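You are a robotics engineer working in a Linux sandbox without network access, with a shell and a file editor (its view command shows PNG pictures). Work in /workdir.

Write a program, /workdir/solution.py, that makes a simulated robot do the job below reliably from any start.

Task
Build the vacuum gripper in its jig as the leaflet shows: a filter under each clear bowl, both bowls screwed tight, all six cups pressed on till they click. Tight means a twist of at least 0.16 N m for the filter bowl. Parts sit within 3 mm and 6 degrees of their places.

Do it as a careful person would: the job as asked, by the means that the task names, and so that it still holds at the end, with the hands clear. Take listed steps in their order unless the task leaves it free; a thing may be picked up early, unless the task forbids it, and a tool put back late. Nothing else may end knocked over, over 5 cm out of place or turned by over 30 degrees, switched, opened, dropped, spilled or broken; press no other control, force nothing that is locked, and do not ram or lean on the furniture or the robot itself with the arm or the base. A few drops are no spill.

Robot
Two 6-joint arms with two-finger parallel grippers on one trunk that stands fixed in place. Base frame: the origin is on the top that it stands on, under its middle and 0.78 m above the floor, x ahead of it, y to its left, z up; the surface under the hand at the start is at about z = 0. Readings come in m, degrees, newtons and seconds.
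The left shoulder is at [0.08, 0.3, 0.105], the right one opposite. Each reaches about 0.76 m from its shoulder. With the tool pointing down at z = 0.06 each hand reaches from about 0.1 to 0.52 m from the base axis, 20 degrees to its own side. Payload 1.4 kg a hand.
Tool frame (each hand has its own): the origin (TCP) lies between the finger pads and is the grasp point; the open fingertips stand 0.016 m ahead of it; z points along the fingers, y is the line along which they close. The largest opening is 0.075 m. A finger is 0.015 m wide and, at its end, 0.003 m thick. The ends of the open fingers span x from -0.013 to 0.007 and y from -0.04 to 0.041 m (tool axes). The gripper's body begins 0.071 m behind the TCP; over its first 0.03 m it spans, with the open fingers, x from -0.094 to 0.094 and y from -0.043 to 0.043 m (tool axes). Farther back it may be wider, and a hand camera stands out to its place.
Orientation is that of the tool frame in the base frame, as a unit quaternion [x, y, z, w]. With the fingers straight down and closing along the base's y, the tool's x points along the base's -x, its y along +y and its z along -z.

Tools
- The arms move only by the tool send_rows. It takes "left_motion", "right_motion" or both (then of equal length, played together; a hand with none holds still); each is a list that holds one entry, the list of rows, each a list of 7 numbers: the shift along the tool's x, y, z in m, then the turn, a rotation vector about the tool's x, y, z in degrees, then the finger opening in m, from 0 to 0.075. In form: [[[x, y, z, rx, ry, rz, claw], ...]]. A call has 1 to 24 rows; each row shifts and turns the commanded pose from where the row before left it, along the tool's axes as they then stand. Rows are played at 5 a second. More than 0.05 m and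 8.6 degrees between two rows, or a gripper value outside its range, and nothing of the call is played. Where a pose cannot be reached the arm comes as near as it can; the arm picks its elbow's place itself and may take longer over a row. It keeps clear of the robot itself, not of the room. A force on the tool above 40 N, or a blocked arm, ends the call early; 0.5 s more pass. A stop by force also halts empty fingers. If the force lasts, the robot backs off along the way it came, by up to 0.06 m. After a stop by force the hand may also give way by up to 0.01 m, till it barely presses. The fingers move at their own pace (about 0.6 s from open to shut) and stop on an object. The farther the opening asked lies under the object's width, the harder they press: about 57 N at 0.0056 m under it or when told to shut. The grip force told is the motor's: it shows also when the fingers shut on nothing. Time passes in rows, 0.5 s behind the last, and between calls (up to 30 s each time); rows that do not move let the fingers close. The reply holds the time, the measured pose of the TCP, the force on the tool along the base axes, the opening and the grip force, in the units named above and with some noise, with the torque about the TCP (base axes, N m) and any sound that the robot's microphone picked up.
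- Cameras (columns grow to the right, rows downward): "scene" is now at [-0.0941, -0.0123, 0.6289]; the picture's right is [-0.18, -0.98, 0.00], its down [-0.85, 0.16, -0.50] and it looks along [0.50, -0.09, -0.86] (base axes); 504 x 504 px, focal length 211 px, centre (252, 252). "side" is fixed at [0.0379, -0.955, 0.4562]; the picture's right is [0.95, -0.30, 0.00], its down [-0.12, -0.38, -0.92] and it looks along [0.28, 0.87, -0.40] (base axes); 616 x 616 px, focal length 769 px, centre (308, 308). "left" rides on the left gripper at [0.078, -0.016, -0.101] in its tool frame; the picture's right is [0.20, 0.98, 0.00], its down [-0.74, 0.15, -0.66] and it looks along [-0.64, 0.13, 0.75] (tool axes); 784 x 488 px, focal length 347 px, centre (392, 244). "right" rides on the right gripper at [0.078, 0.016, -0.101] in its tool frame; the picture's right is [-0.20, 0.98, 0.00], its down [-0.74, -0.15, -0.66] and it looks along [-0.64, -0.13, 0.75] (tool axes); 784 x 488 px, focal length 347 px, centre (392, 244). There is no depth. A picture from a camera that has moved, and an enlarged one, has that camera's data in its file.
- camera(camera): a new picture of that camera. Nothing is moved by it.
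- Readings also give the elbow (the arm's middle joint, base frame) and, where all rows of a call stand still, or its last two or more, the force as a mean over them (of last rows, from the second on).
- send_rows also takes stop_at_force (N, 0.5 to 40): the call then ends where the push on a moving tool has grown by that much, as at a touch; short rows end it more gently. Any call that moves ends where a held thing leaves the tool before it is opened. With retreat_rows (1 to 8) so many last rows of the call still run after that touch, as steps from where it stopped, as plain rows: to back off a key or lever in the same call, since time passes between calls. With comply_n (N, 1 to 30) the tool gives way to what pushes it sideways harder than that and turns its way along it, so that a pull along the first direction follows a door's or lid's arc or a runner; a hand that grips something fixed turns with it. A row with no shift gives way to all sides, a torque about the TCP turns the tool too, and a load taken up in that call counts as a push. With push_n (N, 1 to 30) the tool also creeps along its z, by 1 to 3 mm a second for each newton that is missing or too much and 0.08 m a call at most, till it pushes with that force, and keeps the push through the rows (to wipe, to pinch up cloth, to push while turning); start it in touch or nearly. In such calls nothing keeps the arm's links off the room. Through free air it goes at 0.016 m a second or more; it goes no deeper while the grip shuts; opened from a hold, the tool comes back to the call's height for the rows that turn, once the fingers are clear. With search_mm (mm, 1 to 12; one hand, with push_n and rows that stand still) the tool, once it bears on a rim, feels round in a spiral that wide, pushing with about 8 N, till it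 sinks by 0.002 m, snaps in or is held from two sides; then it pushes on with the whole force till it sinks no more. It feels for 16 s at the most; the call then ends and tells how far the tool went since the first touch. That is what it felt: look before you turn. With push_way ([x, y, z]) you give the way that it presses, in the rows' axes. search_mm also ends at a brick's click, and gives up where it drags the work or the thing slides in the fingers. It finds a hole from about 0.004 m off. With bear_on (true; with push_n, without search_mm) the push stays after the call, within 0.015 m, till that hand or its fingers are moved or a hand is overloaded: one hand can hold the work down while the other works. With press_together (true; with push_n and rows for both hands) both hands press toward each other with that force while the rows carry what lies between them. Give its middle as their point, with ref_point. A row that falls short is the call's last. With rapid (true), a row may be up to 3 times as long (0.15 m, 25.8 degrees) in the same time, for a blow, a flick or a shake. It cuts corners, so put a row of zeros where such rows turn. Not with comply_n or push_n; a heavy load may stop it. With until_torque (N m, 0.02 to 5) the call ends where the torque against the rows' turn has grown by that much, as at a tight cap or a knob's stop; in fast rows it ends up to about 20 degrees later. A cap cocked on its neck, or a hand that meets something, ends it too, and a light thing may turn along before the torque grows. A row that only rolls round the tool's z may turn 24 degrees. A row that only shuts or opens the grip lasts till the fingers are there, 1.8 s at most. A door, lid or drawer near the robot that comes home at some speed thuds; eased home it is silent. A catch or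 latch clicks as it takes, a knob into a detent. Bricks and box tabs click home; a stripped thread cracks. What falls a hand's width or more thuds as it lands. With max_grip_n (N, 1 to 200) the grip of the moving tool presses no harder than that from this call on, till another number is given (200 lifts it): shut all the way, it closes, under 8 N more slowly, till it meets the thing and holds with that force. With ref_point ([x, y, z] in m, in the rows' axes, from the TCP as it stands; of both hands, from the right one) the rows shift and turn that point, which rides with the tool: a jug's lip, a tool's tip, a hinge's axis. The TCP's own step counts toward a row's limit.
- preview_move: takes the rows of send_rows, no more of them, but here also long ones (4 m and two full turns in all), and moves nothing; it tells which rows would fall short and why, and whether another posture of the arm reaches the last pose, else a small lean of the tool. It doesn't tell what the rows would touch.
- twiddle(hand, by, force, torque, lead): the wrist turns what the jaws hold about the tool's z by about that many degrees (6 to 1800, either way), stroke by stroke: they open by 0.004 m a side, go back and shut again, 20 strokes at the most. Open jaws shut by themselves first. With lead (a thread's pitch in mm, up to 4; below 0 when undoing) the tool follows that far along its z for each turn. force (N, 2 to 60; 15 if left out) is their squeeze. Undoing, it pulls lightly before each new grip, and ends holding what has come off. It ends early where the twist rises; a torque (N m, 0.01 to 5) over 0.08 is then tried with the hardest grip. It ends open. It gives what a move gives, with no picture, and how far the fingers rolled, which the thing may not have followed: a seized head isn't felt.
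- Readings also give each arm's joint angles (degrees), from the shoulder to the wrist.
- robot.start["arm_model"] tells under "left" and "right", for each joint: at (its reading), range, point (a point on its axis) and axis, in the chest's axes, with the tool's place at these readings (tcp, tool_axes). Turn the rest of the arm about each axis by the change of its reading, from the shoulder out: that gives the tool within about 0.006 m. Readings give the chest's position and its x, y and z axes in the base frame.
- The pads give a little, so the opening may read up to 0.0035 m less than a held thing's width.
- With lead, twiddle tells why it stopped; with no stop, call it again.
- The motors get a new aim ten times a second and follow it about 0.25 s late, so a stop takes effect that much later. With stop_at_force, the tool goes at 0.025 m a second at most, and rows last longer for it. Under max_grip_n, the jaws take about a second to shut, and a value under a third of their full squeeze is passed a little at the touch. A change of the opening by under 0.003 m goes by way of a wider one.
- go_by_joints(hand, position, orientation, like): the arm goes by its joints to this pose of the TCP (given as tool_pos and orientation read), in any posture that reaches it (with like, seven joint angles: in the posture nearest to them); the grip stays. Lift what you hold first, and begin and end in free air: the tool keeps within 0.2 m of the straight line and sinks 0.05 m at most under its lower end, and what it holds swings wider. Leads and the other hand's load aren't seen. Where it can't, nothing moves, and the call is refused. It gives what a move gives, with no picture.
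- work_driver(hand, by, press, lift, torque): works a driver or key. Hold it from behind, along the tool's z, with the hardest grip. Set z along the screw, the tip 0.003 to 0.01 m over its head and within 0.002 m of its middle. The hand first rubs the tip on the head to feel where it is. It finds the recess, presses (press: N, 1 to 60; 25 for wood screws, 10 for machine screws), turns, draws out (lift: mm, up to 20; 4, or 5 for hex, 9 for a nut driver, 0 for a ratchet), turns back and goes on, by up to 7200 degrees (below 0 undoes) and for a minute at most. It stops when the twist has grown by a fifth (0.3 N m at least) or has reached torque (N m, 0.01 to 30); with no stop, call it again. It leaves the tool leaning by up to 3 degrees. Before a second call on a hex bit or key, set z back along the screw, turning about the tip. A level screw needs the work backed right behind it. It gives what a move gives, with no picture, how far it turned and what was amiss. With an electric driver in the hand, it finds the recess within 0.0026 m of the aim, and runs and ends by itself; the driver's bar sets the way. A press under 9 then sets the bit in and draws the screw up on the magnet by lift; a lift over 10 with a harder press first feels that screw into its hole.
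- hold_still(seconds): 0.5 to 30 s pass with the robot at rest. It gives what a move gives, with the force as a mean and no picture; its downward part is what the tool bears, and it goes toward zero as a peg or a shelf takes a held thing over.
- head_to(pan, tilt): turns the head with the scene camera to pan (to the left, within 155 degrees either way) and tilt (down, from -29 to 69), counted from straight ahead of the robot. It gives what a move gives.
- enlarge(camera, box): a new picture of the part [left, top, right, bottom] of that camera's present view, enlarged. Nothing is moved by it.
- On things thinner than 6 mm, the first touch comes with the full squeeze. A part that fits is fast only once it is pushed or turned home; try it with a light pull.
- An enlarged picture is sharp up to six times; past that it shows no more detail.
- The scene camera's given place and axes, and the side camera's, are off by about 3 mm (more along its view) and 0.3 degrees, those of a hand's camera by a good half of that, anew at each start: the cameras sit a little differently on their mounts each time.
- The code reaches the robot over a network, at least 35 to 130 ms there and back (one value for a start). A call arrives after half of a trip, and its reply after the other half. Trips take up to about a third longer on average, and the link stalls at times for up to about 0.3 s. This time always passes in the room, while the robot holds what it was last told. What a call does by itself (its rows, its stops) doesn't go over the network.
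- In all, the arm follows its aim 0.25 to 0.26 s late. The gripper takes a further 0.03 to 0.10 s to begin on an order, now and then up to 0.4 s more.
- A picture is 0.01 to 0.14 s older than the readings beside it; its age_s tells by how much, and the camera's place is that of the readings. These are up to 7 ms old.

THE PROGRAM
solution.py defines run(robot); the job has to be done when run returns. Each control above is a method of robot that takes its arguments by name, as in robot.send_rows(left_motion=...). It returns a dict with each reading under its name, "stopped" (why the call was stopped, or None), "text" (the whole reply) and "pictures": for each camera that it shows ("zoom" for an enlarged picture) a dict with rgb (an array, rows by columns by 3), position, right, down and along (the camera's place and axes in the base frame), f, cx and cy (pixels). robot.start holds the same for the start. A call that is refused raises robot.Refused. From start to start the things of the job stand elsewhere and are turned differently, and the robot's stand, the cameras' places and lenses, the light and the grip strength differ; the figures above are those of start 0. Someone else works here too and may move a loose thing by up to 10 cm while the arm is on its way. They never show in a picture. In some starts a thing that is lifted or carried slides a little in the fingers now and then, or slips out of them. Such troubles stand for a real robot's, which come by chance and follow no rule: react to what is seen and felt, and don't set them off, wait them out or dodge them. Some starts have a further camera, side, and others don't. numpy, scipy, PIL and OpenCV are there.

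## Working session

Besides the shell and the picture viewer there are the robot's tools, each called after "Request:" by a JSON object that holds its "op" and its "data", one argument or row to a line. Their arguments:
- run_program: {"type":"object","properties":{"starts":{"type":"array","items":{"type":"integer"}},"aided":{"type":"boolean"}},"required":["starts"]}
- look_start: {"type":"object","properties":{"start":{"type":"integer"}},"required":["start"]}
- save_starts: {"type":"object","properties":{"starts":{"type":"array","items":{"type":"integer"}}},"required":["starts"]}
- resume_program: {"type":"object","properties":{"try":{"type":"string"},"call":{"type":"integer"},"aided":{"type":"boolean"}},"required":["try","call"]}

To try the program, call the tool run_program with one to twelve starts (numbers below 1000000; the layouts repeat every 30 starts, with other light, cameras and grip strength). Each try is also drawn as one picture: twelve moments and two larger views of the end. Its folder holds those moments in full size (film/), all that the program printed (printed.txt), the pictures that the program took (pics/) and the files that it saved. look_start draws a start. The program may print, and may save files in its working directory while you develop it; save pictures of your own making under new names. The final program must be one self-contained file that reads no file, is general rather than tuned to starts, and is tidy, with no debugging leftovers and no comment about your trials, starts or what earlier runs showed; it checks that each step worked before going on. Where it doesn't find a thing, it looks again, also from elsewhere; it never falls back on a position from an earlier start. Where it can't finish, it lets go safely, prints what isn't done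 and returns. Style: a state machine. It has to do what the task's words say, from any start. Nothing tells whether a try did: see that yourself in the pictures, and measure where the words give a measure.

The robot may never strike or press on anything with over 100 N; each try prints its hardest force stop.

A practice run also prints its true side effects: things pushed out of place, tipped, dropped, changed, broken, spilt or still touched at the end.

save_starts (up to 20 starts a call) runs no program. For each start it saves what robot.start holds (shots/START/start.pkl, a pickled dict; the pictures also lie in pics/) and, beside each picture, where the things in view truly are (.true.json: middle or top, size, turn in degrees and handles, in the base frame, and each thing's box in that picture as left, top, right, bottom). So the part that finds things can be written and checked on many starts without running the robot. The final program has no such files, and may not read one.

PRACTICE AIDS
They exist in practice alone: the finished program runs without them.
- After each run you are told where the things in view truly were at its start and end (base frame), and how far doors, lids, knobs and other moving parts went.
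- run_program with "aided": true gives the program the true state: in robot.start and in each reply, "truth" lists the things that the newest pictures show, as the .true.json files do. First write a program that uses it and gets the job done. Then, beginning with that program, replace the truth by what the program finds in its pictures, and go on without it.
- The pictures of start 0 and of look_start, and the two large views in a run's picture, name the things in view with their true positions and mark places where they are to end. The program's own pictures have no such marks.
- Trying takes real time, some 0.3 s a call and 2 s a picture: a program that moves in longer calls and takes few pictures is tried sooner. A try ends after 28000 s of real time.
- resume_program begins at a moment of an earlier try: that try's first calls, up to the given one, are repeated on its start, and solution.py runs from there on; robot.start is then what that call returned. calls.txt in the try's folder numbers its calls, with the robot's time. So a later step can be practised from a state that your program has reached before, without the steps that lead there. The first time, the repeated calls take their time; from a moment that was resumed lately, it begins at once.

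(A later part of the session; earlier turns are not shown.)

View /workdir/v/a.png

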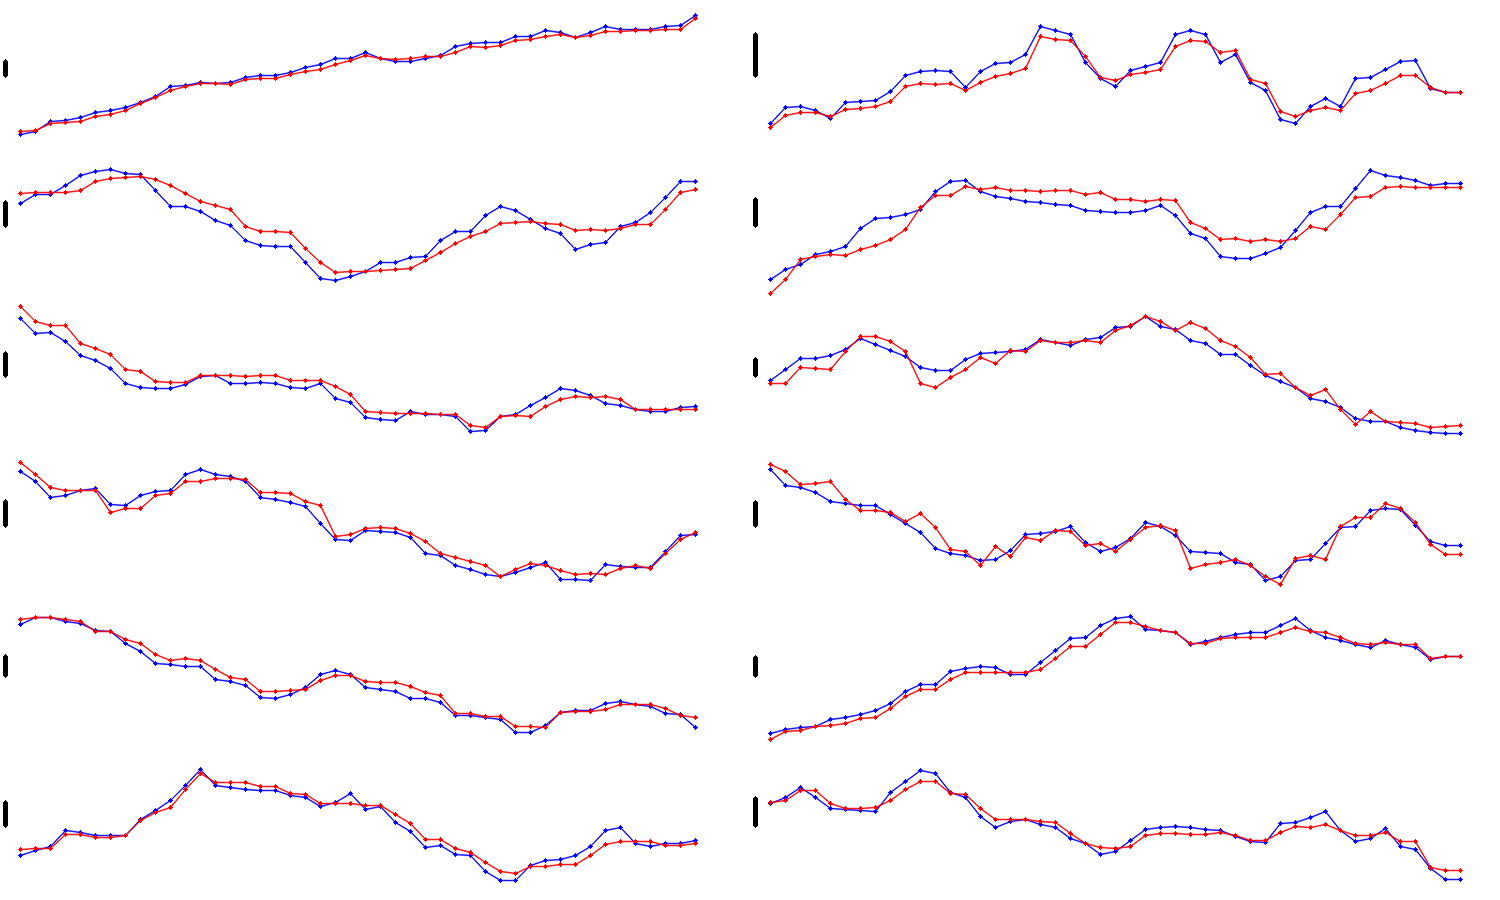

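```bash
cd /workdir && cat s/c_link.py s/d_find.py s/e_arm.py
```

```text
# ---------------------------------------------------------------- the arm's geometry

JOINTS = [0, 1, 3, 4, 5, 6]


class Linkage:
    """An arm's geometry, as it is read and as it truly is; the second is learnt from pictures."""

    def __init__(self, model, chest):
        self.home = np.array(model['at'])[JOINTS] * DEG
        self.limits = np.array(model['range'])[JOINTS] * DEG
        self.limits[2, 0], self.limits[4] = 22 * DEG, (20 * DEG, 160 * DEG)    # keeps the elbow and the wrist bent
        self.points = carry(chest, np.array(model['point'])[JOINTS])
        self.axes = unit(np.array(model['axis'])[JOINTS] @ chest[:3, :3].T)
        self.tool = chest @ frame(turn(turn_of(np.array(model['tool_axes']).T)), model['tcp'])
        self.pivots = np.vstack([self.points, self.tool[:3, 3]])
        self.twists = np.zeros((6, 4, 4))
        self.twists[:, :3, :3] = cross(np.eye(3), self.axes[:, None])
        self.twists[:, :3, 3] = cross(self.points, self.axes)
        self.flaws = np.zeros((7, 6))
        self.bends = np.tile(np.eye(4), (7, 1, 1))
        self.doubt = np.diag(np.tile([2.5 * MM] * 3 + [0.4 * DEG] * 3, 7) ** 2)
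        self.doubt[:3, :3] = np.eye(3) * (6 * MM) ** 2
        for j, axis in enumerate(self.axes):
            self.doubt[6 * j + 3:6 * j + 6, 6 * j + 3:6 * j + 6] += np.outer(axis, axis) * (2.5 * DEG) ** 2

    def links(self, q, true=True):
        """How each link has moved from where the model puts it."""
        T, links = np.eye(4), np.empty(q.shape[:-1] + (7, 4, 4))
        for j in range(7):
            links[..., j, :, :] = T = T @ self.bends[j] if true else T
            if j < 6:
                a, twist = (q[..., j] - self.home[j])[..., None, None], self.twists[j]
                T = T @ (np.eye(4) + np.sin(a) * twist + (1 - np.cos(a)) * (twist @ twist))
        return links

    def pose(self, q, true=True):
        return self.links(q, true)[..., 6, :, :] @ self.tool

    def places(self, links):
        return (links[..., :3, :3] @ self.pivots[..., None])[..., 0] + links[..., :3, 3]

    def jacobian(self, q, true=True):
        links = self.links(q, true)
        axes, places = (links[..., :6, :3, :3] @ self.axes[..., None])[..., 0], self.places(links)
        J = np.concatenate([cross(axes, places[..., 6:, :] - places[..., :6, :]), axes], -1).swapaxes(-1, -2)
        return links[..., 6, :, :] @ self.tool, J

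    def solve(self, goals, seed=None, spare=3 * DEG):
        """Joint angles for each goal, and whether they reach it with that much travel to spare."""
        shape, goals = goals.shape[:-2], goals.reshape(-1, 4, 4)
        q = np.broadcast_to(self.home if seed is None else seed, shape + (6,)).reshape(-1, 6).copy()
        if seed is None:
            bearing = goals[:, :2, 3] - self.points[0, :2]
            q[:, 0] = self.axes[0, 2] * np.arctan2(bearing[:, 1], bearing[:, 0])
        weight = np.array([1, 1, 1, 0.2, 0.2, 0.2])
        left, busy = np.full(len(q), np.inf), np.arange(len(q))
        for step in range(30):
            T, J = self.jacobian(q[busy])
            miss, J = gap(T, goals[busy]) * weight, J * weight[:, None]
            going = (norm(miss) > 2e-5) & ((step < 6) | (norm(miss) < 0.9 * left[busy]))
            left[busy] = norm(miss)
            busy, miss, J = busy[going], miss[going], J[going]
            if not len(busy):
                break
            dq = (J.swapaxes(1, 2) @ np.linalg.solve(J @ J.swapaxes(1, 2) + 1e-5 * np.eye(6), miss[..., None]))[..., 0]
            dq *= np.minimum(1, 0.5 / np.abs(dq).max(1))[:, None]
            q[busy] = np.clip(q[busy] + dq, self.limits[:, 0] + spare, self.limits[:, 1] - spare)
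        return q.reshape(shape + (6,)), (left < 1e-4).reshape(shape)

    def learn(self, q, seen, noise):
        """One Kalman step from a measured tool pose; noise is its 6 x 6 covariance."""
        before = self.flaws.ravel().copy()
        for _ in range(3):
            links = self.links(q)
            places = self.places(links)
            H = np.zeros((6, 42))
            for j, R in enumerate(links[:, :3, :3]):
                H[:3, 6 * j:6 * j + 3] = H[3:, 6 * j + 3:6 * j + 6] = R
                H[:3, 6 * j + 3:6 * j + 6] = cross(R.T, places[6] - places[j]).T
            gain = self.doubt @ H.T @ np.linalg.inv(H @ self.doubt @ H.T + noise)
            miss = gap(links[6] @ self.tool, seen) + H @ (self.flaws.ravel() - before)
            self.flaws = (before + gain @ miss).reshape(7, 6)
            R = turn(self.flaws[:, 3:])
            self.bends = frame(R, self.pivots - (R @ self.pivots[..., None])[..., 0] + self.flaws[:, :3])
        self.doubt = self.doubt - gain @ H @ self.doubt


# ---------------------------------------------------------------- finding parts

SURE = 0.45


@dataclass(eq=False)
class Part:
    kind: Kind
    pose: np.ndarray
    score: float = 1.0

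    @property
    def centre(self):
        return carry(self.pose, self.kind.middle)

    @property
    def axis(self):
        return self.pose[:3, 2]

    @property
    def hulls(self):
        return hulls(self.kind.pieces, self.pose)


def posed(kind, centre, axis, aside=None):
    """A part's frame, with its y level or else as near to aside as can be."""
    aside = cross(UP, axis) + [0, 1e-9, 0] if aside is None else aside
    ahead = unit(cross(aside, axis))
    return frame(np.stack([ahead, cross(axis, ahead), axis], -1), centre - axis * kind.height / 2)


def rest_height(kind, axis):
    """How high the part's middle lies over what it rests on."""
    corners = np.vstack([piece.corners for piece in kind.pieces])
    rim = np.unique(np.c_[norm(corners[:, :2]), corners[:, 2] - kind.height / 2].round(5), axis=0)
    return (norm(axis[..., :2])[..., None] * rim[:, 0] - axis[..., 2:] * rim[:, 1]).max(-1)


def rest_axes(kind, headings):
    """The ways a part can rest: upright, on its head, or on its side."""
    lying = direction(np.arange(headings) * 2 * np.pi / headings, kind.lean)
    return np.vstack([UP, lying[:headings // 2]] if kind is FILTER else [UP, -UP, lying])


@cache
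def silhouettes(kind, count=48):
    """Edge points about the part's middle, with their tangents, as seen from each 5 degrees off its axis."""
    camera = View(dict(rgb=np.zeros((360, 360, 3)), right=[1, 0, 0], down=[0, 1, 0], along=UP, position=[0, 0, 0], f=1000, cx=180, cy=180))
    table = []
    for slant in np.arange(37) * 5 * DEG:
        R = turn([0, slant - np.pi, 0])
        line = outline(kind.pieces, camera, inv(frame(R, kind.middle - 0.2 * R[:, 2])))
        picks = np.linspace(0, len(line.points) - 1, count).astype(int)
        table.append([line.points[picks] - kind.middle, line.tangents[picks]])
    return np.array(table, np.float32)


class Scanner:
    """Rates how well a picture shows parts at many poses at once."""
    WAYS, SPREADS = 12, np.array([0, 1, 2, 4, 7, 11, 16, 24])

    def __init__(self, view):
        self.view = view
        self.hidden = view.hidden.copy()
        self.tints = {colour: tint(view.rgb, colour) for colour in ('blue', 'red', 'brass')}
        light = np.log(cv2.GaussianBlur(view.rgb, (0, 0), 0.6) + 25)
        gx, gy = cv2.Sobel(light, -1, 1, 0) / 8, cv2.Sobel(light, -1, 0, 1) / 8
        double = (gx * gx - gy * gy).mean(2), (2 * gx * gy).mean(2)
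        power, way = np.hypot(*double), np.arctan2(*double[::-1])
        crest = np.sqrt(power / (cv2.dilate(power, np.ones((5, 5))) + 1e-9))
        self.strength = power / (power + 0.025 ** 2) * crest
        ways = [(255 * self.strength * np.maximum(np.cos(way - 2 * np.pi * i / self.WAYS), 0) ** 3).astype(np.uint8) for i in range(self.WAYS)]
        self.edges = np.array([[cv2.dilate(one, cv2.getStructuringElement(cv2.MORPH_ELLIPSE, (2 * r + 1,) * 2)) for one in ways] for r in self.SPREADS])

    def hue(self, kind, uv):
        if kind.colour in self.tints:
            return self.view.at(self.tints[kind.colour], uv)
        return 1 - np.max([self.view.at(image, uv) for image in self.tints.values()], 0)

    def rate(self, kind, centres, axes, tolerance):
        view = self.view
        c = carry(inv(view.pose), centres).astype(np.float32)
        a = (axes @ view.pose[:3, :3]).astype(np.float32)
        aside = unit(cross(c, a) + np.float32(1e-9))
        basis = np.stack([cross(aside, a), aside, a], 1)
        shape = silhouettes(kind)[np.round(angle(a, -c) / (5 * DEG)).astype(int)] @ basis[:, None]
        points, tangents = shape[:, 0] + c[:, None], shape[:, 1]
        along = tangents[..., :2] * points[..., 2:] - points[..., :2] * tangents[..., 2:]
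        way = np.round(np.arctan2(along[..., 0], -along[..., 1]) * self.WAYS / np.pi).astype(int) % self.WAYS
        level = np.abs(self.SPREADS - tolerance * view.f / np.maximum(c[:, 2:], 0.02)).argmin(1)
        uv, inner = view.pixels(points), view.pixels(0.75 * shape[:, 0, ::3] + c[:, None])
        x, y = np.moveaxis(np.clip(uv + 0.5, 0, view.size - 1).astype(int), -1, 0)
        edges = np.where(view.shows(uv) & ~self.hidden[y, x], self.edges[level[:, None], way, y, x] / 255, 0.25).mean(1)
        hue = np.where(view.at(self.hidden, inner), 0.6, self.hue(kind, inner)).mean(1)
        return edges * np.minimum(hue / 0.75, 1)

    def refine(self, kind, centres, axes, shift, tilt, floor=None, tries=48):
        """Improves each guess by ever finer random steps. With a floor, the parts stay resting on it."""
        rows = np.arange(len(centres))
        for scale in (1, 0.7, 0.5, 0.35, 0.25, 0.15):
            steps = RANDOM.normal(size=(2, len(rows), tries, 3)) * scale
            steps[:, :, 0] = 0
            c = (centres[:, None] + steps[0] * shift).reshape(-1, 3)
            a = unit(axes[:, None] + cross(steps[1] * tilt, axes[:, None])).reshape(-1, 3)
            if floor is not None:
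                c[:, 2] = np.repeat(floor, tries) + rest_height(kind, a)
            scores = self.rate(kind, c, a, 0.8 * scale * np.max(shift)).reshape(-1, tries)
            best = rows * tries + scores.argmax(1)
            centres, axes = c[best], a[best]
        return centres, axes, self.rate(kind, centres, axes, 0.6 * MM)

    def guesses(self, kind, spots, keep=30):
        """The likeliest resting poses of that kind over these points of the floor."""
        uv = self.view.project(spots + UP * kind.radius)
        busy = cv2.dilate(cv2.blur(self.strength, (9, 9)), np.ones((25, 25)))
        spots = spots[self.view.shows(uv) & (self.hue(kind, uv) > 0.3) & (self.view.at(busy, uv) > 0.12)]
        found = []
        for axis in rest_axes(kind, 16) if len(spots) else []:
            centres = spots + UP * rest_height(kind, axis)
            scores = self.rate(kind, centres, np.tile(axis, (len(spots), 1)), 3 * MM)
            for _ in range(keep if abs(axis[2]) > 0.5 else keep // 4):
                i = scores.argmax()
                if scores[i] > 0.4:
                    found.append(np.r_[centres[i], axis, spots[i, 2]])
                scores[norm(centres - centres[i]) < 0.012] = 0
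        if not found:
            return []
        found = np.array(found)
        centres, axes, scores = self.refine(kind, found[:, :3], found[:, 3:6], 2.5 * MM, [1 * DEG, 1 * DEG, 8 * DEG], found[:, 6], 24)
        return [Part(kind, posed(kind, c, a), s) for c, a, s in zip(centres, axes, scores) if s > SURE]

    def plain(self, spots):
        """Those of the points round which the picture shows nothing but bare floor."""
        uv = self.view.project(spots[:, None] + grid(np.linspace(-0.022, 0.022, 9), np.linspace(-0.022, 0.022, 9), [0]))
        busy = self.view.at(cv2.dilate(cv2.blur(self.strength, (5, 5)), np.ones((5, 5))), uv)
        return spots[(self.view.shows(uv) & (busy < 0.3)).all(1)]

    def rate_part(self, part):
        return self.rate(part.kind, part.centre[None], part.axis[None], 0.6 * MM)[0]

    def parts(self, spots):
        """The parts that rest on these points of the floor; each hides what lies behind it."""
        found = []
        for part in sorted((part for kind in KINDS for part in self.guesses(kind, spots)), key=lambda part: -part.score):
            part.score = self.rate_part(part)
            if part.score > SURE and all(norm(part.centre - other.centre) > 0.7 * (part.kind.radius + other.kind.radius) for other in found):
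                found.append(part)
                self.hidden |= self.view.shadow(part.hulls)
        return found


def measure(view, part, shift, tilt):
    """The part as the view shows it, about that far from where it is thought to be. tilt is about each of the base axes."""
    kind, scanner, count = part.kind, Scanner(view), 16
    centres = part.centre + RANDOM.normal(size=(count, 3)) * shift * np.linspace(0, 1, count)[:, None]
    centres, axes, scores = scanner.refine(kind, centres, np.tile(part.axis, (count, 1)), shift / 2, tilt)
    pose = posed(kind, centres[scores.argmax()], axes[scores.argmax()])
    pose, hits = fit(kind.pieces, view, pose, [0.005] * 3 + [0.1] * 3, (6, 4, 3, 2, 2), pivot=kind.middle)
    found = Part(kind, pose)
    found.score = scanner.rate_part(found)
    DEV.measured(view, part, found, hits)
    return found


# ---------------------------------------------------------------- moving an arm

OPEN = 0.075
FRICTION = np.array([0.15, 0.6, 0.45, 0.25, 0.25, 0.25]) * DEG    # how far each joint trails its command
STIFFNESS = np.array([80.0, 80.0, 80.0, 20.0, 10.0, 10.0])    # N m a radian
PARKED = np.array([-110, 10, 75, 65, 90, 0]) * DEG
SHOULDER = np.array([0.0, -1, 0, 0, 0, 0])    # the joint move that lifts the hand

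# The hand as balls (x, y, z, radius) in the tool's frame. A finger is given from its inner face.
FINGER = np.array([(x, r, z, r) for z, back, r, count in
                   ((14.5, -8, 1.5, 3), (9, -13, 2.2, 4), (2, -20, 3, 4), (-6, -28, 3.7, 4),
                    (-15, -37, 4.7, 4), (-26, -48, 6, 4), (-39, -72, 8, 5), (-54, -94, 10, 5))
                   for x in np.linspace(5 - r, back + r, count)]) * MM
BODY = np.array([(x, y, -78, 18) for x in (-9, -33, -56, -80) for y in (-29, 0, 29)] + [(-44, 0, z, 36) for z in (-115, -150, -185)]
                + [(55, 0, -122, 21), (20, 0, -122, 21)]) * MM


class Trouble(Exception):
    """A step did not work out."""


class Arm:
    """One arm with its gripper and camera. Its poses are true ones, as far as its linkage has learnt."""

    def __init__(self, robot, side):
        start = robot.start
        self.robot, self.side, self.camera = robot, side, Camera(robot, side)
        self.link = Linkage(start['arm_model'][side], frame(turn(turn_of(np.array(start['chest axes']).T)), start['chest position']))
        self.sounds, self.sights, self.parked = '', 0, False
        self.opening, self.load, self.midplanes = OPEN, None, []
        self.aim, self.bearing = None, np.zeros(6)
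        self.note(start)
        self.eye = frame(self.pose[:3, :3].T @ self.camera.lens.pose[:3, :3], [0.0776, 0.016 if side == 'right' else -0.016, -0.1008])

    @property
    def pose(self):
        return self.link.pose(self.q)

    @property
    def held(self):
        """The load, in the base frame."""
        return Part(self.load.kind, self.pose @ self.load.pose)

    @property
    def midplane(self):
        """Where along the tool's y the fingers meet, as its camera sees it."""
        return np.median(self.midplanes) if self.midplanes else 0.0

    def note(self, reply):
        """Takes the readings. The joint angles are sharpened by the tool's pose, which is read more finely."""
        place, quaternion, angles, self.width, self.moment = (
            np.array(reply[f'{self.side}_{name}']) for name in ('tool_pos', 'orientation', 'joint angles', 'gripper_width', 'moment'))
        q, weight = angles[JOINTS] * DEG, np.repeat([7.5, 0.6], 3)
        T, J = self.link.jacobian(q, False)
        J, miss = J * weight[:, None], gap(T, frame(Rotation.from_quat(quaternion).as_matrix(), place)) * weight
        self.q = q + np.linalg.solve(J.T @ J + np.eye(6), J.T @ miss)
        self.sounds += ' '.join(line for line in reply.get('text', '').splitlines() if line.startswith('heard'))
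        DEV.note(self, reply)

    def anchor(self):
        """Sets the command to where the arm is, since a stop leaves it unknown."""
        self.aim, self.bearing = self.q, np.zeros(6)
        T = self.link.pose(self.q, False)
        try:
            self.note(self.robot.go_by_joints(hand=self.side, position=T[:3, 3].tolist(), like=(np.insert(self.q, 2, 0) / DEG).tolist(),
                                              orientation=Rotation.from_matrix(T[:3, :3]).as_quat().tolist()))
        except self.robot.Refused as refusal:
            print(f'The {self.side} arm goes on from its readings: {refusal}')

    def drive(self, path, pause=1, pace=0.035, **limits):
        """Runs the command through these joint angles."""
        if self.aim is None:
            self.anchor()
        stops, self.parked = [self.aim], False
        for goal in path:
            poses = self.link.pose(np.linspace(stops[-1], goal, 9), False)
            steps = gap(poses[:-1], poses[1:])
            count = int(8 * max(norm(steps[:, :3]).max() / pace, norm(steps[:, 3:]).max() / (8 * DEG))) + 1
            stops += list(np.linspace(stops[-1], goal, count + 1)[1:])
        poses = self.link.pose(np.array(stops + stops[-1:] * pause), False)
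        steps = inv(poses[:-1]) @ poses[1:]
        rows = np.c_[steps[:, :3, 3], turn_of(steps[:, :3, :3]) / DEG, np.full(len(steps), self.opening)].round(8).tolist()
        self.aim = None
        for first in range(0, len(rows), 24):
            reply = self.robot.send_rows(**{f'{self.side}_motion': [rows[first:first + 24]]}, **limits)
            self.note(reply)
            if reply['stopped']:
                raise Trouble(f'the {self.side} arm was stopped: {reply["stopped"]}')
        self.aim = stops[-1]

    def follow(self, poses, push=0.0, **limits):
        """Runs the tool through poses, leading each joint by its friction and bearing down with push newtons."""
        if self.aim is None:
            self.anchor()
        q, lag, path = self.q, np.clip(self.aim - self.q - self.bearing, -1.3 * FRICTION, 1.3 * FRICTION), []
        point = self.load.pose[:3, 3] if self.load else np.zeros(3)
        for pose in poses:
            goal, reached = self.link.solve(pose, q, 0.5 * DEG)
            if not reached:
                raise Trouble(f'a pose is out of the {self.side} arm\'s reach')
            lead = 0.8 * FRICTION * np.tanh((goal - q) / (0.15 * DEG))
            q, lag = goal, np.where(lead > 0, np.maximum(lag, lead), np.minimum(lag, lead))
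            self.bearing = -push * np.r_[UP, cross(pose[:3, :3] @ point, UP)] @ self.link.jacobian(q)[1] / STIFFNESS
            path.append(q + lag + self.bearing)
        self.drive(path, **limits)

    def move(self, goal, push=0.0):
        """Goes straight to the goal."""
        here = self.pose
        way = gap(here, goal)
        count = int(max(norm(way[:3]) / 0.006, norm(way[3:]) / (6 * DEG))) + 1
        steps = np.arange(1, count + 1)[:, None] / count * way
        self.follow(frame(turn(steps[:, 3:]) @ here[:3, :3], here[:3, 3] + steps[:, :3]), push)

    def settle(self, goal, tolerance):
        """Corrects till the tool, or its load's foot, is that close to the goal sideways."""
        point = self.load.pose[:3, 3] if self.load else np.zeros(3)
        for attempt in range(9):
            miss = carry(goal, point) - carry(self.pose, point)
            if norm(miss * [1, 1, 0.5]) < tolerance * (1 + attempt / 8) and norm(gap(self.pose, goal)[3:]) < 1 * DEG:
                break
            self.move(goal)
        DEV.log('settle', attempt, miss / MM)

    def rise(self, height):
        """Goes up: straight as far as the arm reaches, and the rest of the way from the shoulder."""
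        steps = np.linspace(0, height, 9)
        reached = self.link.solve(shifted(self.pose, steps[:, None] * UP), self.q, 1 * DEG)[1]
        straight = steps[np.cumprod(reached) > 0].max(initial=0)
        if straight:
            self.move(shifted(self.pose, straight * UP))
        if straight < height:
            self.drive([self.q + SHOULDER * (height - straight) / 0.35])

    def fingers(self, opening):
        self.opening = opening
        self.drive([], pause=3)

    def grips(self, kind):
        return 1.5 * kind.radius < self.width < 2 * kind.radius + 0.003

    def placing(self, pose):
        """The tool's pose that gives the load this foot and axis with the least turning."""
        held = self.held
        return frame(swing(held.axis, pose[:3, 2]) @ held.pose[:3, :3], pose[:3, 3]) @ inv(self.load.pose)

    def finger_balls(self, opening):
        return [(FINGER + [0, opening / 2, 0, 0]) * [1, side, 1, 1] + [0, self.midplane, 0, 0] for side in (-1, 1)]

    def balls(self, q, opening, load=None):
        """The centres and radii of balls that fill the forearm, the hand and its load at these joint angles."""
        balls = [*self.finger_balls(opening), BODY, np.r_[carry(self.eye, -0.012 * UP), 0.022]]
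        if load:
            balls.append(np.c_[carry(load.pose, np.linspace(0.2, 0.8, 3)[:, None] * UP * load.kind.height), [load.kind.radius] * 3])
        balls, links = np.vstack(balls), self.link.links(q)
        joints = self.link.places(links)
        wrist = np.stack([joints[..., 4, :], joints[..., 3, :], (2 * joints[..., 3, :] + joints[..., 2, :]) / 3], -2)
        return np.concatenate([carry(links[..., 6, :, :] @ self.link.tool, balls[:, :3]), wrist], -2), np.r_[balls[:, 3], [0.055] * 3]

    def finger_hulls(self, pose, opening):
        corners = np.vstack([np.eye(3), -np.eye(3)])
        return [carry(pose, (balls[:, None, :3] + corners * balls[:, None, 3:]).reshape(-1, 3)) for balls in self.finger_balls(opening)]

    def sees(self, q, points, opening):
        """How well the camera would see each point from these joint angles, from 0 to 1."""
        lens = self.camera.lens
        blind = lens.shadow(self.finger_hulls(lens.pose @ inv(self.eye), opening))
        points = carry(inv(self.link.pose(q) @ self.eye), points)
        uv = lens.pixels(points)
        return (lens.shows(uv, 25) & ~lens.at(blind, uv)) * np.minimum(1, 0.19 / norm(points)) ** 2

    def look(self, centre=None, size=None):
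        view = self.camera.take(self.pose @ self.eye, centre, size)
        view.hidden = view.shadow(self.finger_hulls(self.pose, float(self.width)))
        DEV.picture(self, view)
        return view
```

```bash
cd /workdir && cat s/f_bench.py s/g_plan.py s/z_dev.py
```

```text
# ---------------------------------------------------------------- what is on the table

CELL = 0.006
ROOM = np.array([[0.2, -0.72, 0.0], [0.8, 0.6, 0.33]])    # the space in which other things are mapped
LEAFLET_SLOPE, TALLEST = np.tan(55 * DEG), 0.12


@dataclass(eq=False)
class Seat:
    """A place on the manifold. It is filled once its part is on it, and done once that is fast."""
    kind: Kind
    pose: np.ndarray
    filled: bool = False
    done: bool = False

    @property
    def part(self):
        return Part(self.kind, self.pose)


def post(pose, radius, height):
    """A solid: the pose of its middle, its half sizes, and how far it is rounded out about its z."""
    return pose @ frame(p=UP * height / 2), UP * height / 2, radius


def slab(pose, half_x, half_y, top):
    return pose @ frame(p=UP * (top - 0.1)), np.array([half_x, half_y, 0.1]), 0.0


def brush(size):
    return np.ones((size, size), np.uint8)


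class Bench:
    """The manifold with its seats, the loose parts, and everything that an arm has to keep clear of."""

    def __init__(self, pose, view, arms):
        self.pose, self.parts, self.rests = pose, [], []
        self.seats = [Seat(kind, pose @ frame(p=[x * MM, y * MM, kind.seated])) for kind in KINDS for x, y in kind.seats]
        self.landmarks = carry(pose, [[x * MM, y * MM, 0.05] for kind in (FILTER, SMALL, LARGE) for x, y in kind.seats])
        self.fixed = [slab(pose, 2, 2, 0), slab(pose, *BOARD), slab(pose, PLATE[0] + 0.008, PLATE[1] + 0.008, PLATE[2])]
        self.fixed += [post(frame(p=[-0.05, 0, 0]), 0.04, 0.7)] + [post(frame(p=arm.link.points[0] * [1, 1, 0]), 0.06, 0.15) for arm in arms]
        for kind, shapes in ((FILTER, ((0.0113, 0.0484), (0.0034, 0.062))), (SMALL, ((0.0085, 0.083),)), (LARGE, ((0.0085, 0.083),))):
            self.fixed += [post(pose @ frame(p=[x * MM, y * MM, 0]), *shape) for x, y in kind.seats for shape in shapes]
        self.fixed += [post(pose @ frame(p=[PLATE[0] + 0.01, y * MM, 0]), 0.009, PLATE[2]) for _, y in FILTER.seats]
        self.room = self.map_room(view)
        self.spots = self.floor(grid(np.arange(0.05, 0.66, 0.005), np.arange(-0.75, 0.6, 0.005)))
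        self.spots = self.spots[self.free(self.spots + 0.01 * UP) > 0.004]

    def floor(self, xy):
        """The points on the table, the board or the plate at these places."""
        points = np.c_[xy, np.zeros(len(xy))]
        away = np.abs(carry(inv(self.pose), points)[:, :2])
        points[:, 2] = np.select([(away < PLATE[:2]).all(1), (away < BOARD[:2]).all(1)], [PLATE[2], BOARD[2]])
        return points

    def is_level(self, spot):
        around = self.floor(spot[:2] + grid([-0.025, 0.025], [-0.025, 0.025]))
        return (around[:, 2] == spot[2]).all() and spot[2] < PLATE[2] and self.free(spot + 0.01 * UP) > 0.04

    def rested(self, part):
        """The part set exactly as it would rest, if it is nearly so."""
        axes = np.array([UP, -UP, direction(np.arctan2(part.axis[1], part.axis[0]), part.kind.lean)])
        axis = axes[(axes @ part.axis).argmax()]
        errors = np.array([0, BOARD[2], PLATE[2]]) + rest_height(part.kind, axis) - part.centre[2]
        error = errors[np.abs(errors).argmin()]
        if angle(axis, part.axis) > 8 * DEG:
            return part.pose
        return posed(part.kind, part.centre + UP * error * (abs(error) < 0.0045), axis)

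    def map_room(self, view):
        """The distance to the other things, which are far lighter or darker than the table. Each is taken to rise
        from its foot as high as the picture allows for a thing half as deep as high; the wide white one, the leaflet, leans back."""
        xs, ys, zs = (np.arange(low, high, CELL) for low, high in ROOM.T)
        ground, shape, grey = self.floor(grid(xs, ys)), (len(xs), len(ys)), view.rgb.mean(2)
        board = np.median(view.at(grey, view.project(ground[ground[:, 2] == BOARD[2]])))
        white, black = ndimage.binary_fill_holes(ndimage.binary_closing(grey > 1.2 * board, brush(3))), grey < 0.25 * board
        white &= ~view.shadow([carry(self.pose, grid([-0.07, 0.07], [-0.14, 0.14], [0, PLATE[2]]))])
        odd = ndimage.binary_fill_holes(ndimage.binary_closing(white | black, brush(5)))
        solid = np.stack([view.at(odd, view.project(ground * [1, 1, 0] + z * UP)).reshape(shape) for z in zs], -1)
        leaflet = ndimage.binary_opening(view.at(white, view.project(ground * [1, 1, 0])).reshape(shape), brush(17))
        leaflet = ndimage.binary_dilation(leaflet, brush(5)) & solid[..., 0]
        solid[..., 0] = leaflet | ndimage.binary_opening(solid[..., 0] & ~leaflet & (ground[:, 2] == 0).reshape(shape), brush(7))
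        solid &= zs <= np.where(leaflet, LEAFLET_SLOPE * CELL * leaflet.cumsum(0), TALLEST)[..., None]
        for level in range(len(zs)):
            solid[..., level] &= leaflet | ndimage.binary_opening(solid[..., level], np.ones((level // 2 + 1, 1)))
        solid = np.logical_and.accumulate(solid, -1)
        DEV.room(view, solid)
        return ndimage.distance_transform_edt(~solid).astype(np.float32) * CELL - CELL / 2

    def free(self, points):
        """How far points are from the other things."""
        inside = np.clip(points, ROOM[0], ROOM[1] - CELL)
        return np.hypot(self.room[tuple(np.moveaxis(np.round((inside - ROOM[0]) / CELL).astype(int), -1, 0))].clip(0), norm(points - inside))

    def clearances(self, centres, radii, without=None):
        """For each set of balls, how far it is from each thing that matters."""
        centres = centres.astype(np.float32)
        low, high = centres.min((0, 1)), centres.max((0, 1))
        things = [thing for thing in self.parts + [seat for seat in self.seats if seat.filled] if thing is not without]
        found = [(self.free(centres) - radii).min(-1)]
        for pose, half, rounding in self.fixed + [post(thing.pose, thing.kind.radius, thing.kind.height) for thing in things]:
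            if norm(pose[:3, 3] - np.clip(pose[:3, 3], low, high)) < norm(half) + rounding + 0.06:
                x, y, z = np.moveaxis(np.abs(carry(inv(pose).astype(np.float32), centres)) - half.astype(np.float32), -1, 0)
                out = np.hypot(x.clip(0), y.clip(0)) + np.minimum(np.maximum(x, y), 0) - rounding
                found.append((np.hypot(out.clip(0), z.clip(0)) + np.minimum(np.maximum(out, z), 0) - radii).min(-1))
        return np.stack(found, -1)

    def seated_hulls(self, without=None):
        return [hull for seat in self.seats if seat.filled and seat is not without for hull in seat.part.hulls]

    def seat_under(self, part):
        """The seat that this part stands on, if any."""
        for seat in self.seats:
            if seat.kind is part.kind and part.axis[2] > 0.98 and norm((part.pose[:3, 3] - seat.pose[:3, 3]) * [1, 1, 0.5]) < 0.005:
                return seat
        return None

    def wanting(self, kind):
        return [seat for seat in self.seats if seat.kind is kind and not seat.filled]


# ---------------------------------------------------------------- planning

ROLLS = frame(turn(np.arange(24)[:, None] * 15 * DEG * UP))
GRIPS = grid(np.arange(-17, 19) * 10 * DEG, [0.007, 0.0115])    # the tool's pitch against a part, and how far along its z the part is held
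GRIP_COSTS = (GRIPS[:, 0].clip(-1.2, 1.2) / 0.7) ** 2 + 2.0 * (GRIPS[:, 1] > 0.01)
ABOVE = 0.04
TRANSFER_COST = 5.0


@dataclass
class Way:
    """How a hand holds a part at a place: the tool's pose, the joint angles above it, and how far the fingers open there."""
    cost: float = np.inf
    tool: np.ndarray = None
    above: np.ndarray = None
    opening: float = OPEN


def grip_poses(arm, kind, grips):
    """The part's pose in the tool's frame for each pitch and depth."""
    R = attitude(0.0, grips[:, 0])
    points = np.c_[np.tile([-0.003, arm.midplane], (len(grips), 1)), grips[:, 1]]
    return inv(frame(R, kind.hold * UP - (R @ points[..., None])[..., 0]))


def rate_tools(arm, bench, kind, tools, rise, without):
    """For each tool pose: its cost, the joint angles that much above it, and the opening to use."""
    cost, opening = np.full(len(tools), np.inf), np.full(len(tools), OPEN)
    q, good = arm.link.solve(tools, spare=4 * DEG)
    above = q.copy()
    if good.any():
        above[good], good[good] = arm.link.solve(shifted(tools[good], rise * UP), q[good], 4 * DEG)
    if good.any():
        shut = bench.clearances(*arm.balls(q[good], 2 * kind.radius - 0.001), without)
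        good[good] = shut.min(1) > 0.0015
    if good.any():
        gaps = np.array([0.007, 0.004])
        clear = [bench.clearances(*arm.balls(q[good], 2 * (kind.radius + spare)), without) for spare in gaps]
        risks = np.array([np.where(c.min(1) > 0.0015, 6 * np.exp(-c.clip(0) / 0.004).sum(1), np.inf) for c in clear]) + [[0], [0.7]]
        travel = np.minimum(np.minimum(q, above) - arm.link.limits[:, 0], arm.link.limits[:, 1] - np.maximum(q, above))[good]
        cost[good] = risks.min(0) + 3 * np.exp(-travel / (8 * DEG)).sum(1) + 0.2 * q[good, 5] ** 2
        opening[good] = 2 * (kind.radius + gaps[risks.argmin(0)])
    return cost, above, opening


def ways(arm, bench, place, grips, near=0.0):
    """For each grip, the best way to hold a part at the place, which is a part or a seat."""
    kind, seat = place.kind, isinstance(place, Seat)
    tools = place.pose @ ROLLS @ inv(grips)[:, None]
    grip, roll = np.nonzero((np.abs(tools[..., 2, 1]) < 0.2) & (tools[..., 2, 2] < 0.15))
    found = [Way() for _ in grips]
    if len(grip):
        rise = max(ABOVE - 0.015, kind.mouth - kind.seated + 0.01) if seat else ABOVE
        cost, above, opening = rate_tools(arm, bench, kind, tools[grip, roll], rise, place)
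        cost += near * norm(above - arm.q) + 5 * np.abs(tools[grip, roll, 2, 1])
        if seat:
            cost += 8 * np.exp(-arm.sees(above, bench.landmarks, 2 * kind.radius).sum(1))
        for i in np.nonzero(np.isfinite(cost))[0]:
            if cost[i] < found[grip[i]].cost:
                found[grip[i]] = Way(cost[i], tools[grip[i], roll[i]], above[i], opening[i])
    return found


@dataclass
class Transfer:
    """One pick and place, with the cost of the whole route that it begins."""
    cost: float
    arm: Arm
    grip: np.ndarray
    part: Part
    place: object


def rest_places(bench, kind, axes):
    spots = [spot for spot in bench.rests if all(norm(part.centre - spot) > 0.055 for part in bench.parts)]
    return [Part(kind, posed(kind, spot + UP * rest_height(kind, axis), axis)) for spot in spots for axis in axes]


def route(arms, bench, parts, goals, whim):
    """The first transfer of the cheapest route that brings one of the parts to one of the goals. If need be it leads
    by way of rests on the table, where the part changes hands or is gripped anew. whim adds chance to the costs."""
    kind, extra = parts[0].kind, np.tile(GRIP_COSTS, len(arms)) + whim * RANDOM.random(len(arms) * len(GRIPS))
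    extra += np.repeat([0.7 * arm.parked for arm in arms], len(GRIPS))
    lying = direction(np.arange(8) * 45 * DEG, kind.lean)
    places, costs, best = [], [], None
    for more, enough in ((parts + goals, 1.6), (rest_places(bench, kind, [UP]), 4.0), (rest_places(bench, kind, lying), np.inf)):
        places += more
        costs += [[way.cost for arm in arms for way in ways(arm, bench, place, grip_poses(arm, kind, GRIPS))] for place in more]
        table = np.array(costs)
        queue, visited = [(whim * RANDOM.random(), i, ()) for i in range(len(parts))], set()
        heapq.heapify(queue)
        while queue:
            total, i, first = heapq.heappop(queue)
            if places[i] in goals:
                start, end, label = first
                best = Transfer(total, arms[label // len(GRIPS)], GRIPS[label % len(GRIPS)], places[start], places[end])
                break
            if i not in visited:
                visited.add(i)
                legs = table[i] + table + extra + TRANSFER_COST
                for j in range(len(parts), len(places)):
                    if j not in visited and np.isfinite(legs[j].min()):
                        heapq.heappush(queue, (total + legs[j].min(), j, first or (i, j, int(legs[j].argmin()))))
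        if best and best.cost < enough * 2 * TRANSFER_COST:
            break
    return best


def vantages(arm, bench, points, count):
    """Joint angles, unlike each other, from which the hand's camera sees the points well and the hand is far from everything."""
    q = RANDOM.uniform(np.array([-60, -10, 35, 10, 70, -100]) * DEG, np.array([85, 70, 130, 80, 110, 100]) * DEG, (12000, 6))
    worth = arm.sees(q, points, OPEN).mean(1) * (arm.link.pose(q)[:, 2, 2] < -0.7) * (arm.link.pose(q)[:, 2, 3] > 0.1)
    likely = np.argsort(-worth)[:600]
    likely = likely[(worth[likely] > 0) & (bench.clearances(*arm.balls(q[likely], OPEN)).min(1) > 0.035)]
    q, worth, chosen = q[likely], worth[likely], []
    for _ in range(min(count, len(q))):
        novelty = np.min([norm((q - other) * [2, 2, 2, 1, 1, 0.6]) for other in chosen] + [np.full(len(q), 1.5)], 0)
        chosen.append(q[(worth * novelty).argmax()])
    return chosen


def travel(arm, bench, goal):
    """Takes the arm to these joint angles by the safest of a number of paths: lifted more or less at each end, and drawn in between."""
    paths, margin = [], 0.0 if arm.sights > 2 else 0.015
    for first, last, tuck in grid([0, 7, 15, 28], [0, 7, 15, 28], [0, 22]) * DEG:
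        a, b = arm.q + first * SHOULDER, goal + last * SHOULDER
        paths.append([arm.q, a, (a + b) / 2 + tuck * np.array([0, -1, 1, -0.3, 0, 0]), b, goal])
    paths = np.clip(paths, arm.link.limits[:, 0], arm.link.limits[:, 1])
    samples = np.concatenate([np.linspace(paths[:, i], paths[:, i + 1], n, axis=1) for i, n in enumerate((8, 20, 20, 8))], 1)
    centres, radii = arm.balls(samples, float(max(arm.width, arm.opening)), arm.load)
    clear = bench.clearances(centres.reshape(-1, len(radii), 3), radii).min(1).reshape(len(paths), -1)
    lengths = norm(np.diff(centres, axis=1)).max(-1)
    best = (lengths * (1 + 60 * np.exp(((margin - np.minimum(clear[:, 1:], clear[:, :-1])) / 0.006).clip(max=20)))).sum(1).argmin()
    DEV.log('travel', best, round(clear[best].min() / MM), round(clear[best, 8:-8].min() / MM))
    if clear[best].min() < min(0, clear[best, 0], clear[best, -1]) - 0.001:
        raise Trouble(f'no free path for the {arm.side} arm')
    stops = paths[best]
    arm.drive([q for before, q in zip(stops, stops[1:-1]) if norm(q - before) > 0] + [goal], pause=2, pace=0.025 if arm.load else 0.04)


import os, time, pickle, traceback
np.set_printoptions(precision=2, suppress=True, linewidth=200)
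class Dev:
    def __init__(s):
        s.on = 'runs' in os.getcwd(); s.f = open('log.txt', 'a') if s.on else None; s.n = 0; s.t = 0; s.t0 = time.time(); s.force = 0
    def log(s, *a):
        a = [round(float(x), 2) if isinstance(x, (float, np.floating)) else x for x in a]
        if s.f: print('  ', *a, file=s.f, flush=True)
        elif getattr(s, 'loud', 0): print(*a)
    def note(s, arm, r):
        s.t = r.get('time_s', s.t); s.calls = getattr(s, 'calls', 0) + 1
        extra = [l for l in r.get('text', '').split('\n') if l and not l.startswith(('left_', 'right_', 'time_s', 'chest', 'head ', 'right joints', 'left joints'))]
        if (extra or r.get('stopped')) and s.t: s.log('!!', s.t, r.get('stopped'), extra)
    def state(s, job, st):
        if s.f: print(f'== {st.__name__} {job.arm.side} t={s.t} real={time.time() - s.t0:.0f} cpu={time.process_time():.0f}', file=s.f, flush=True)
    def draw(s, v, pieces, pose, im=None, colour=None):
        if im is None: im = (255 * (v.rgb / 255) ** 0.7 * np.where(v.hidden, 0.75, 1)[..., None]).astype(np.uint8)
        o = outline(pieces, v, inv(v.pose) @ pose)
        if len(o.uv):
            off, w = nearest_edges(v, o, 2, colour)
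            for uv, g in zip(np.round(o.uv).astype(int), (w > 0) & (np.abs(off) < 1)): im[uv[1]:uv[1] + 2, uv[0]:uv[0] + 2] = (0, 255, 0) if g else (255, 0, 255)
        return im
    def save(s, name, im, v=None, **data):
        s.n += 1
        if s.on:
            cv2.imwrite(f'd{s.n:03d}_{name}.jpg', im[..., ::-1])
            if v is not None: pickle.dump(dict(rgb=cv2.imencode('.png', v.raw)[1], pose=v.pose, f=v.f, centre=v.centre, hidden=np.packbits(v.hidden), **data), open(f'd{s.n:03d}_{name}.pkl', 'wb'))
        return f'd{s.n:03d}'
    def picture(s, arm, v):
        g = v.given; e = gap(arm.link.pose(arm.q, False) @ inv(arm.link.pose(arm.q)) @ v.pose, g)
        s.creep = getattr(s, 'creep', {}); d = inv(arm.link.pose(arm.q, False)) @ g; e = gap(s.creep.setdefault(arm.side, d), d)
        if norm(e[:3]) > 0.0004: s.log('CREEP', e[:3] / MM, e[3:] / DEG)
    def measured(s, v, part, found, hits):
        n = s.save('m_' + found.kind.name[:2], s.draw(v, found.kind.pieces, found.pose), v, kind=KINDS.index(part.kind), prior=part.pose, found=found.pose)
        s.log('measure', n, found.kind.name, 'score', found.score, 'hits', hits.mean(), 'moved', (found.centre - part.centre) / MM, 'axis', angle(found.axis, part.axis) / DEG)
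    def room(s, v, solid):
        h = solid.sum(-1)[::-1, ::-1]; s.save('room', cv2.resize(cv2.applyColorMap((h * 4.5).astype(np.uint8), cv2.COLORMAP_JET), None, fx=3, fy=3), v); s.solid = solid
    def located(s, v, pose, hits):
        s.log('located', s.save('loc', s.draw(v, MANIFOLD, pose, colour='brass'), v, found=pose), pose[:3, 3] / MM, turn_of(pose[:3, :3]) / DEG, hits.sum(), hits.mean())
    def scanned(s, v, found):
        im = s.draw(v, [], np.eye(4))
        for p in found: s.draw(v, p.kind.pieces, p.pose, im)
        s.log('scan', s.save('scan', im, v), ' '.join(f'{p.kind.name[0]}{p.score:.2f}' for p in found))
    def surveyed(s, job):
        for p in job.bench.parts: s.log('part', p.kind.name, p.score, p.centre / MM, p.axis)
        s.log('rests', len(job.bench.rests))
    def chosen(s, t):
        s.log('chosen', t.part.kind.name, t.arm.side, 'cost', t.cost, 'grip', round(t.grip[0] / DEG), t.grip[1] / MM, t.part.centre / MM, '->', type(t.place).__name__, t.place.pose[:3, 3] / MM, t.place.pose[:3, 2])
    def sighted(s, job, v, pose, hits):
        a = job.arm; e = gap(a.pose, job.bench.pose @ inv(pose) @ a.pose)
        s.log('sight', s.save('sight', s.draw(v, MANIFOLD, pose, colour='brass'), v, prior=job.bench.pose, found=pose, tool=a.pose), e[:3] / MM, e[3:] / DEG, hits.sum(), hits.mean())
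DEV = Dev()
_init = View.__init__
def _view_init(self, picture, pose=None):
    _init(self, picture, pose); self.raw = np.asarray(picture['rgb'])[..., :3].astype(np.uint8)
    self.given = frame(turn(turn_of(np.array([picture['right'], picture['down'], picture['along']], float).T)), picture['position'])
View.__init__ = _view_init
_print = print
def print(*a, **k):
    _print(*a, **k)
    if 'file' not in k and DEV.f: _print('PRINT', *a, file=DEV.f, flush=True)
```

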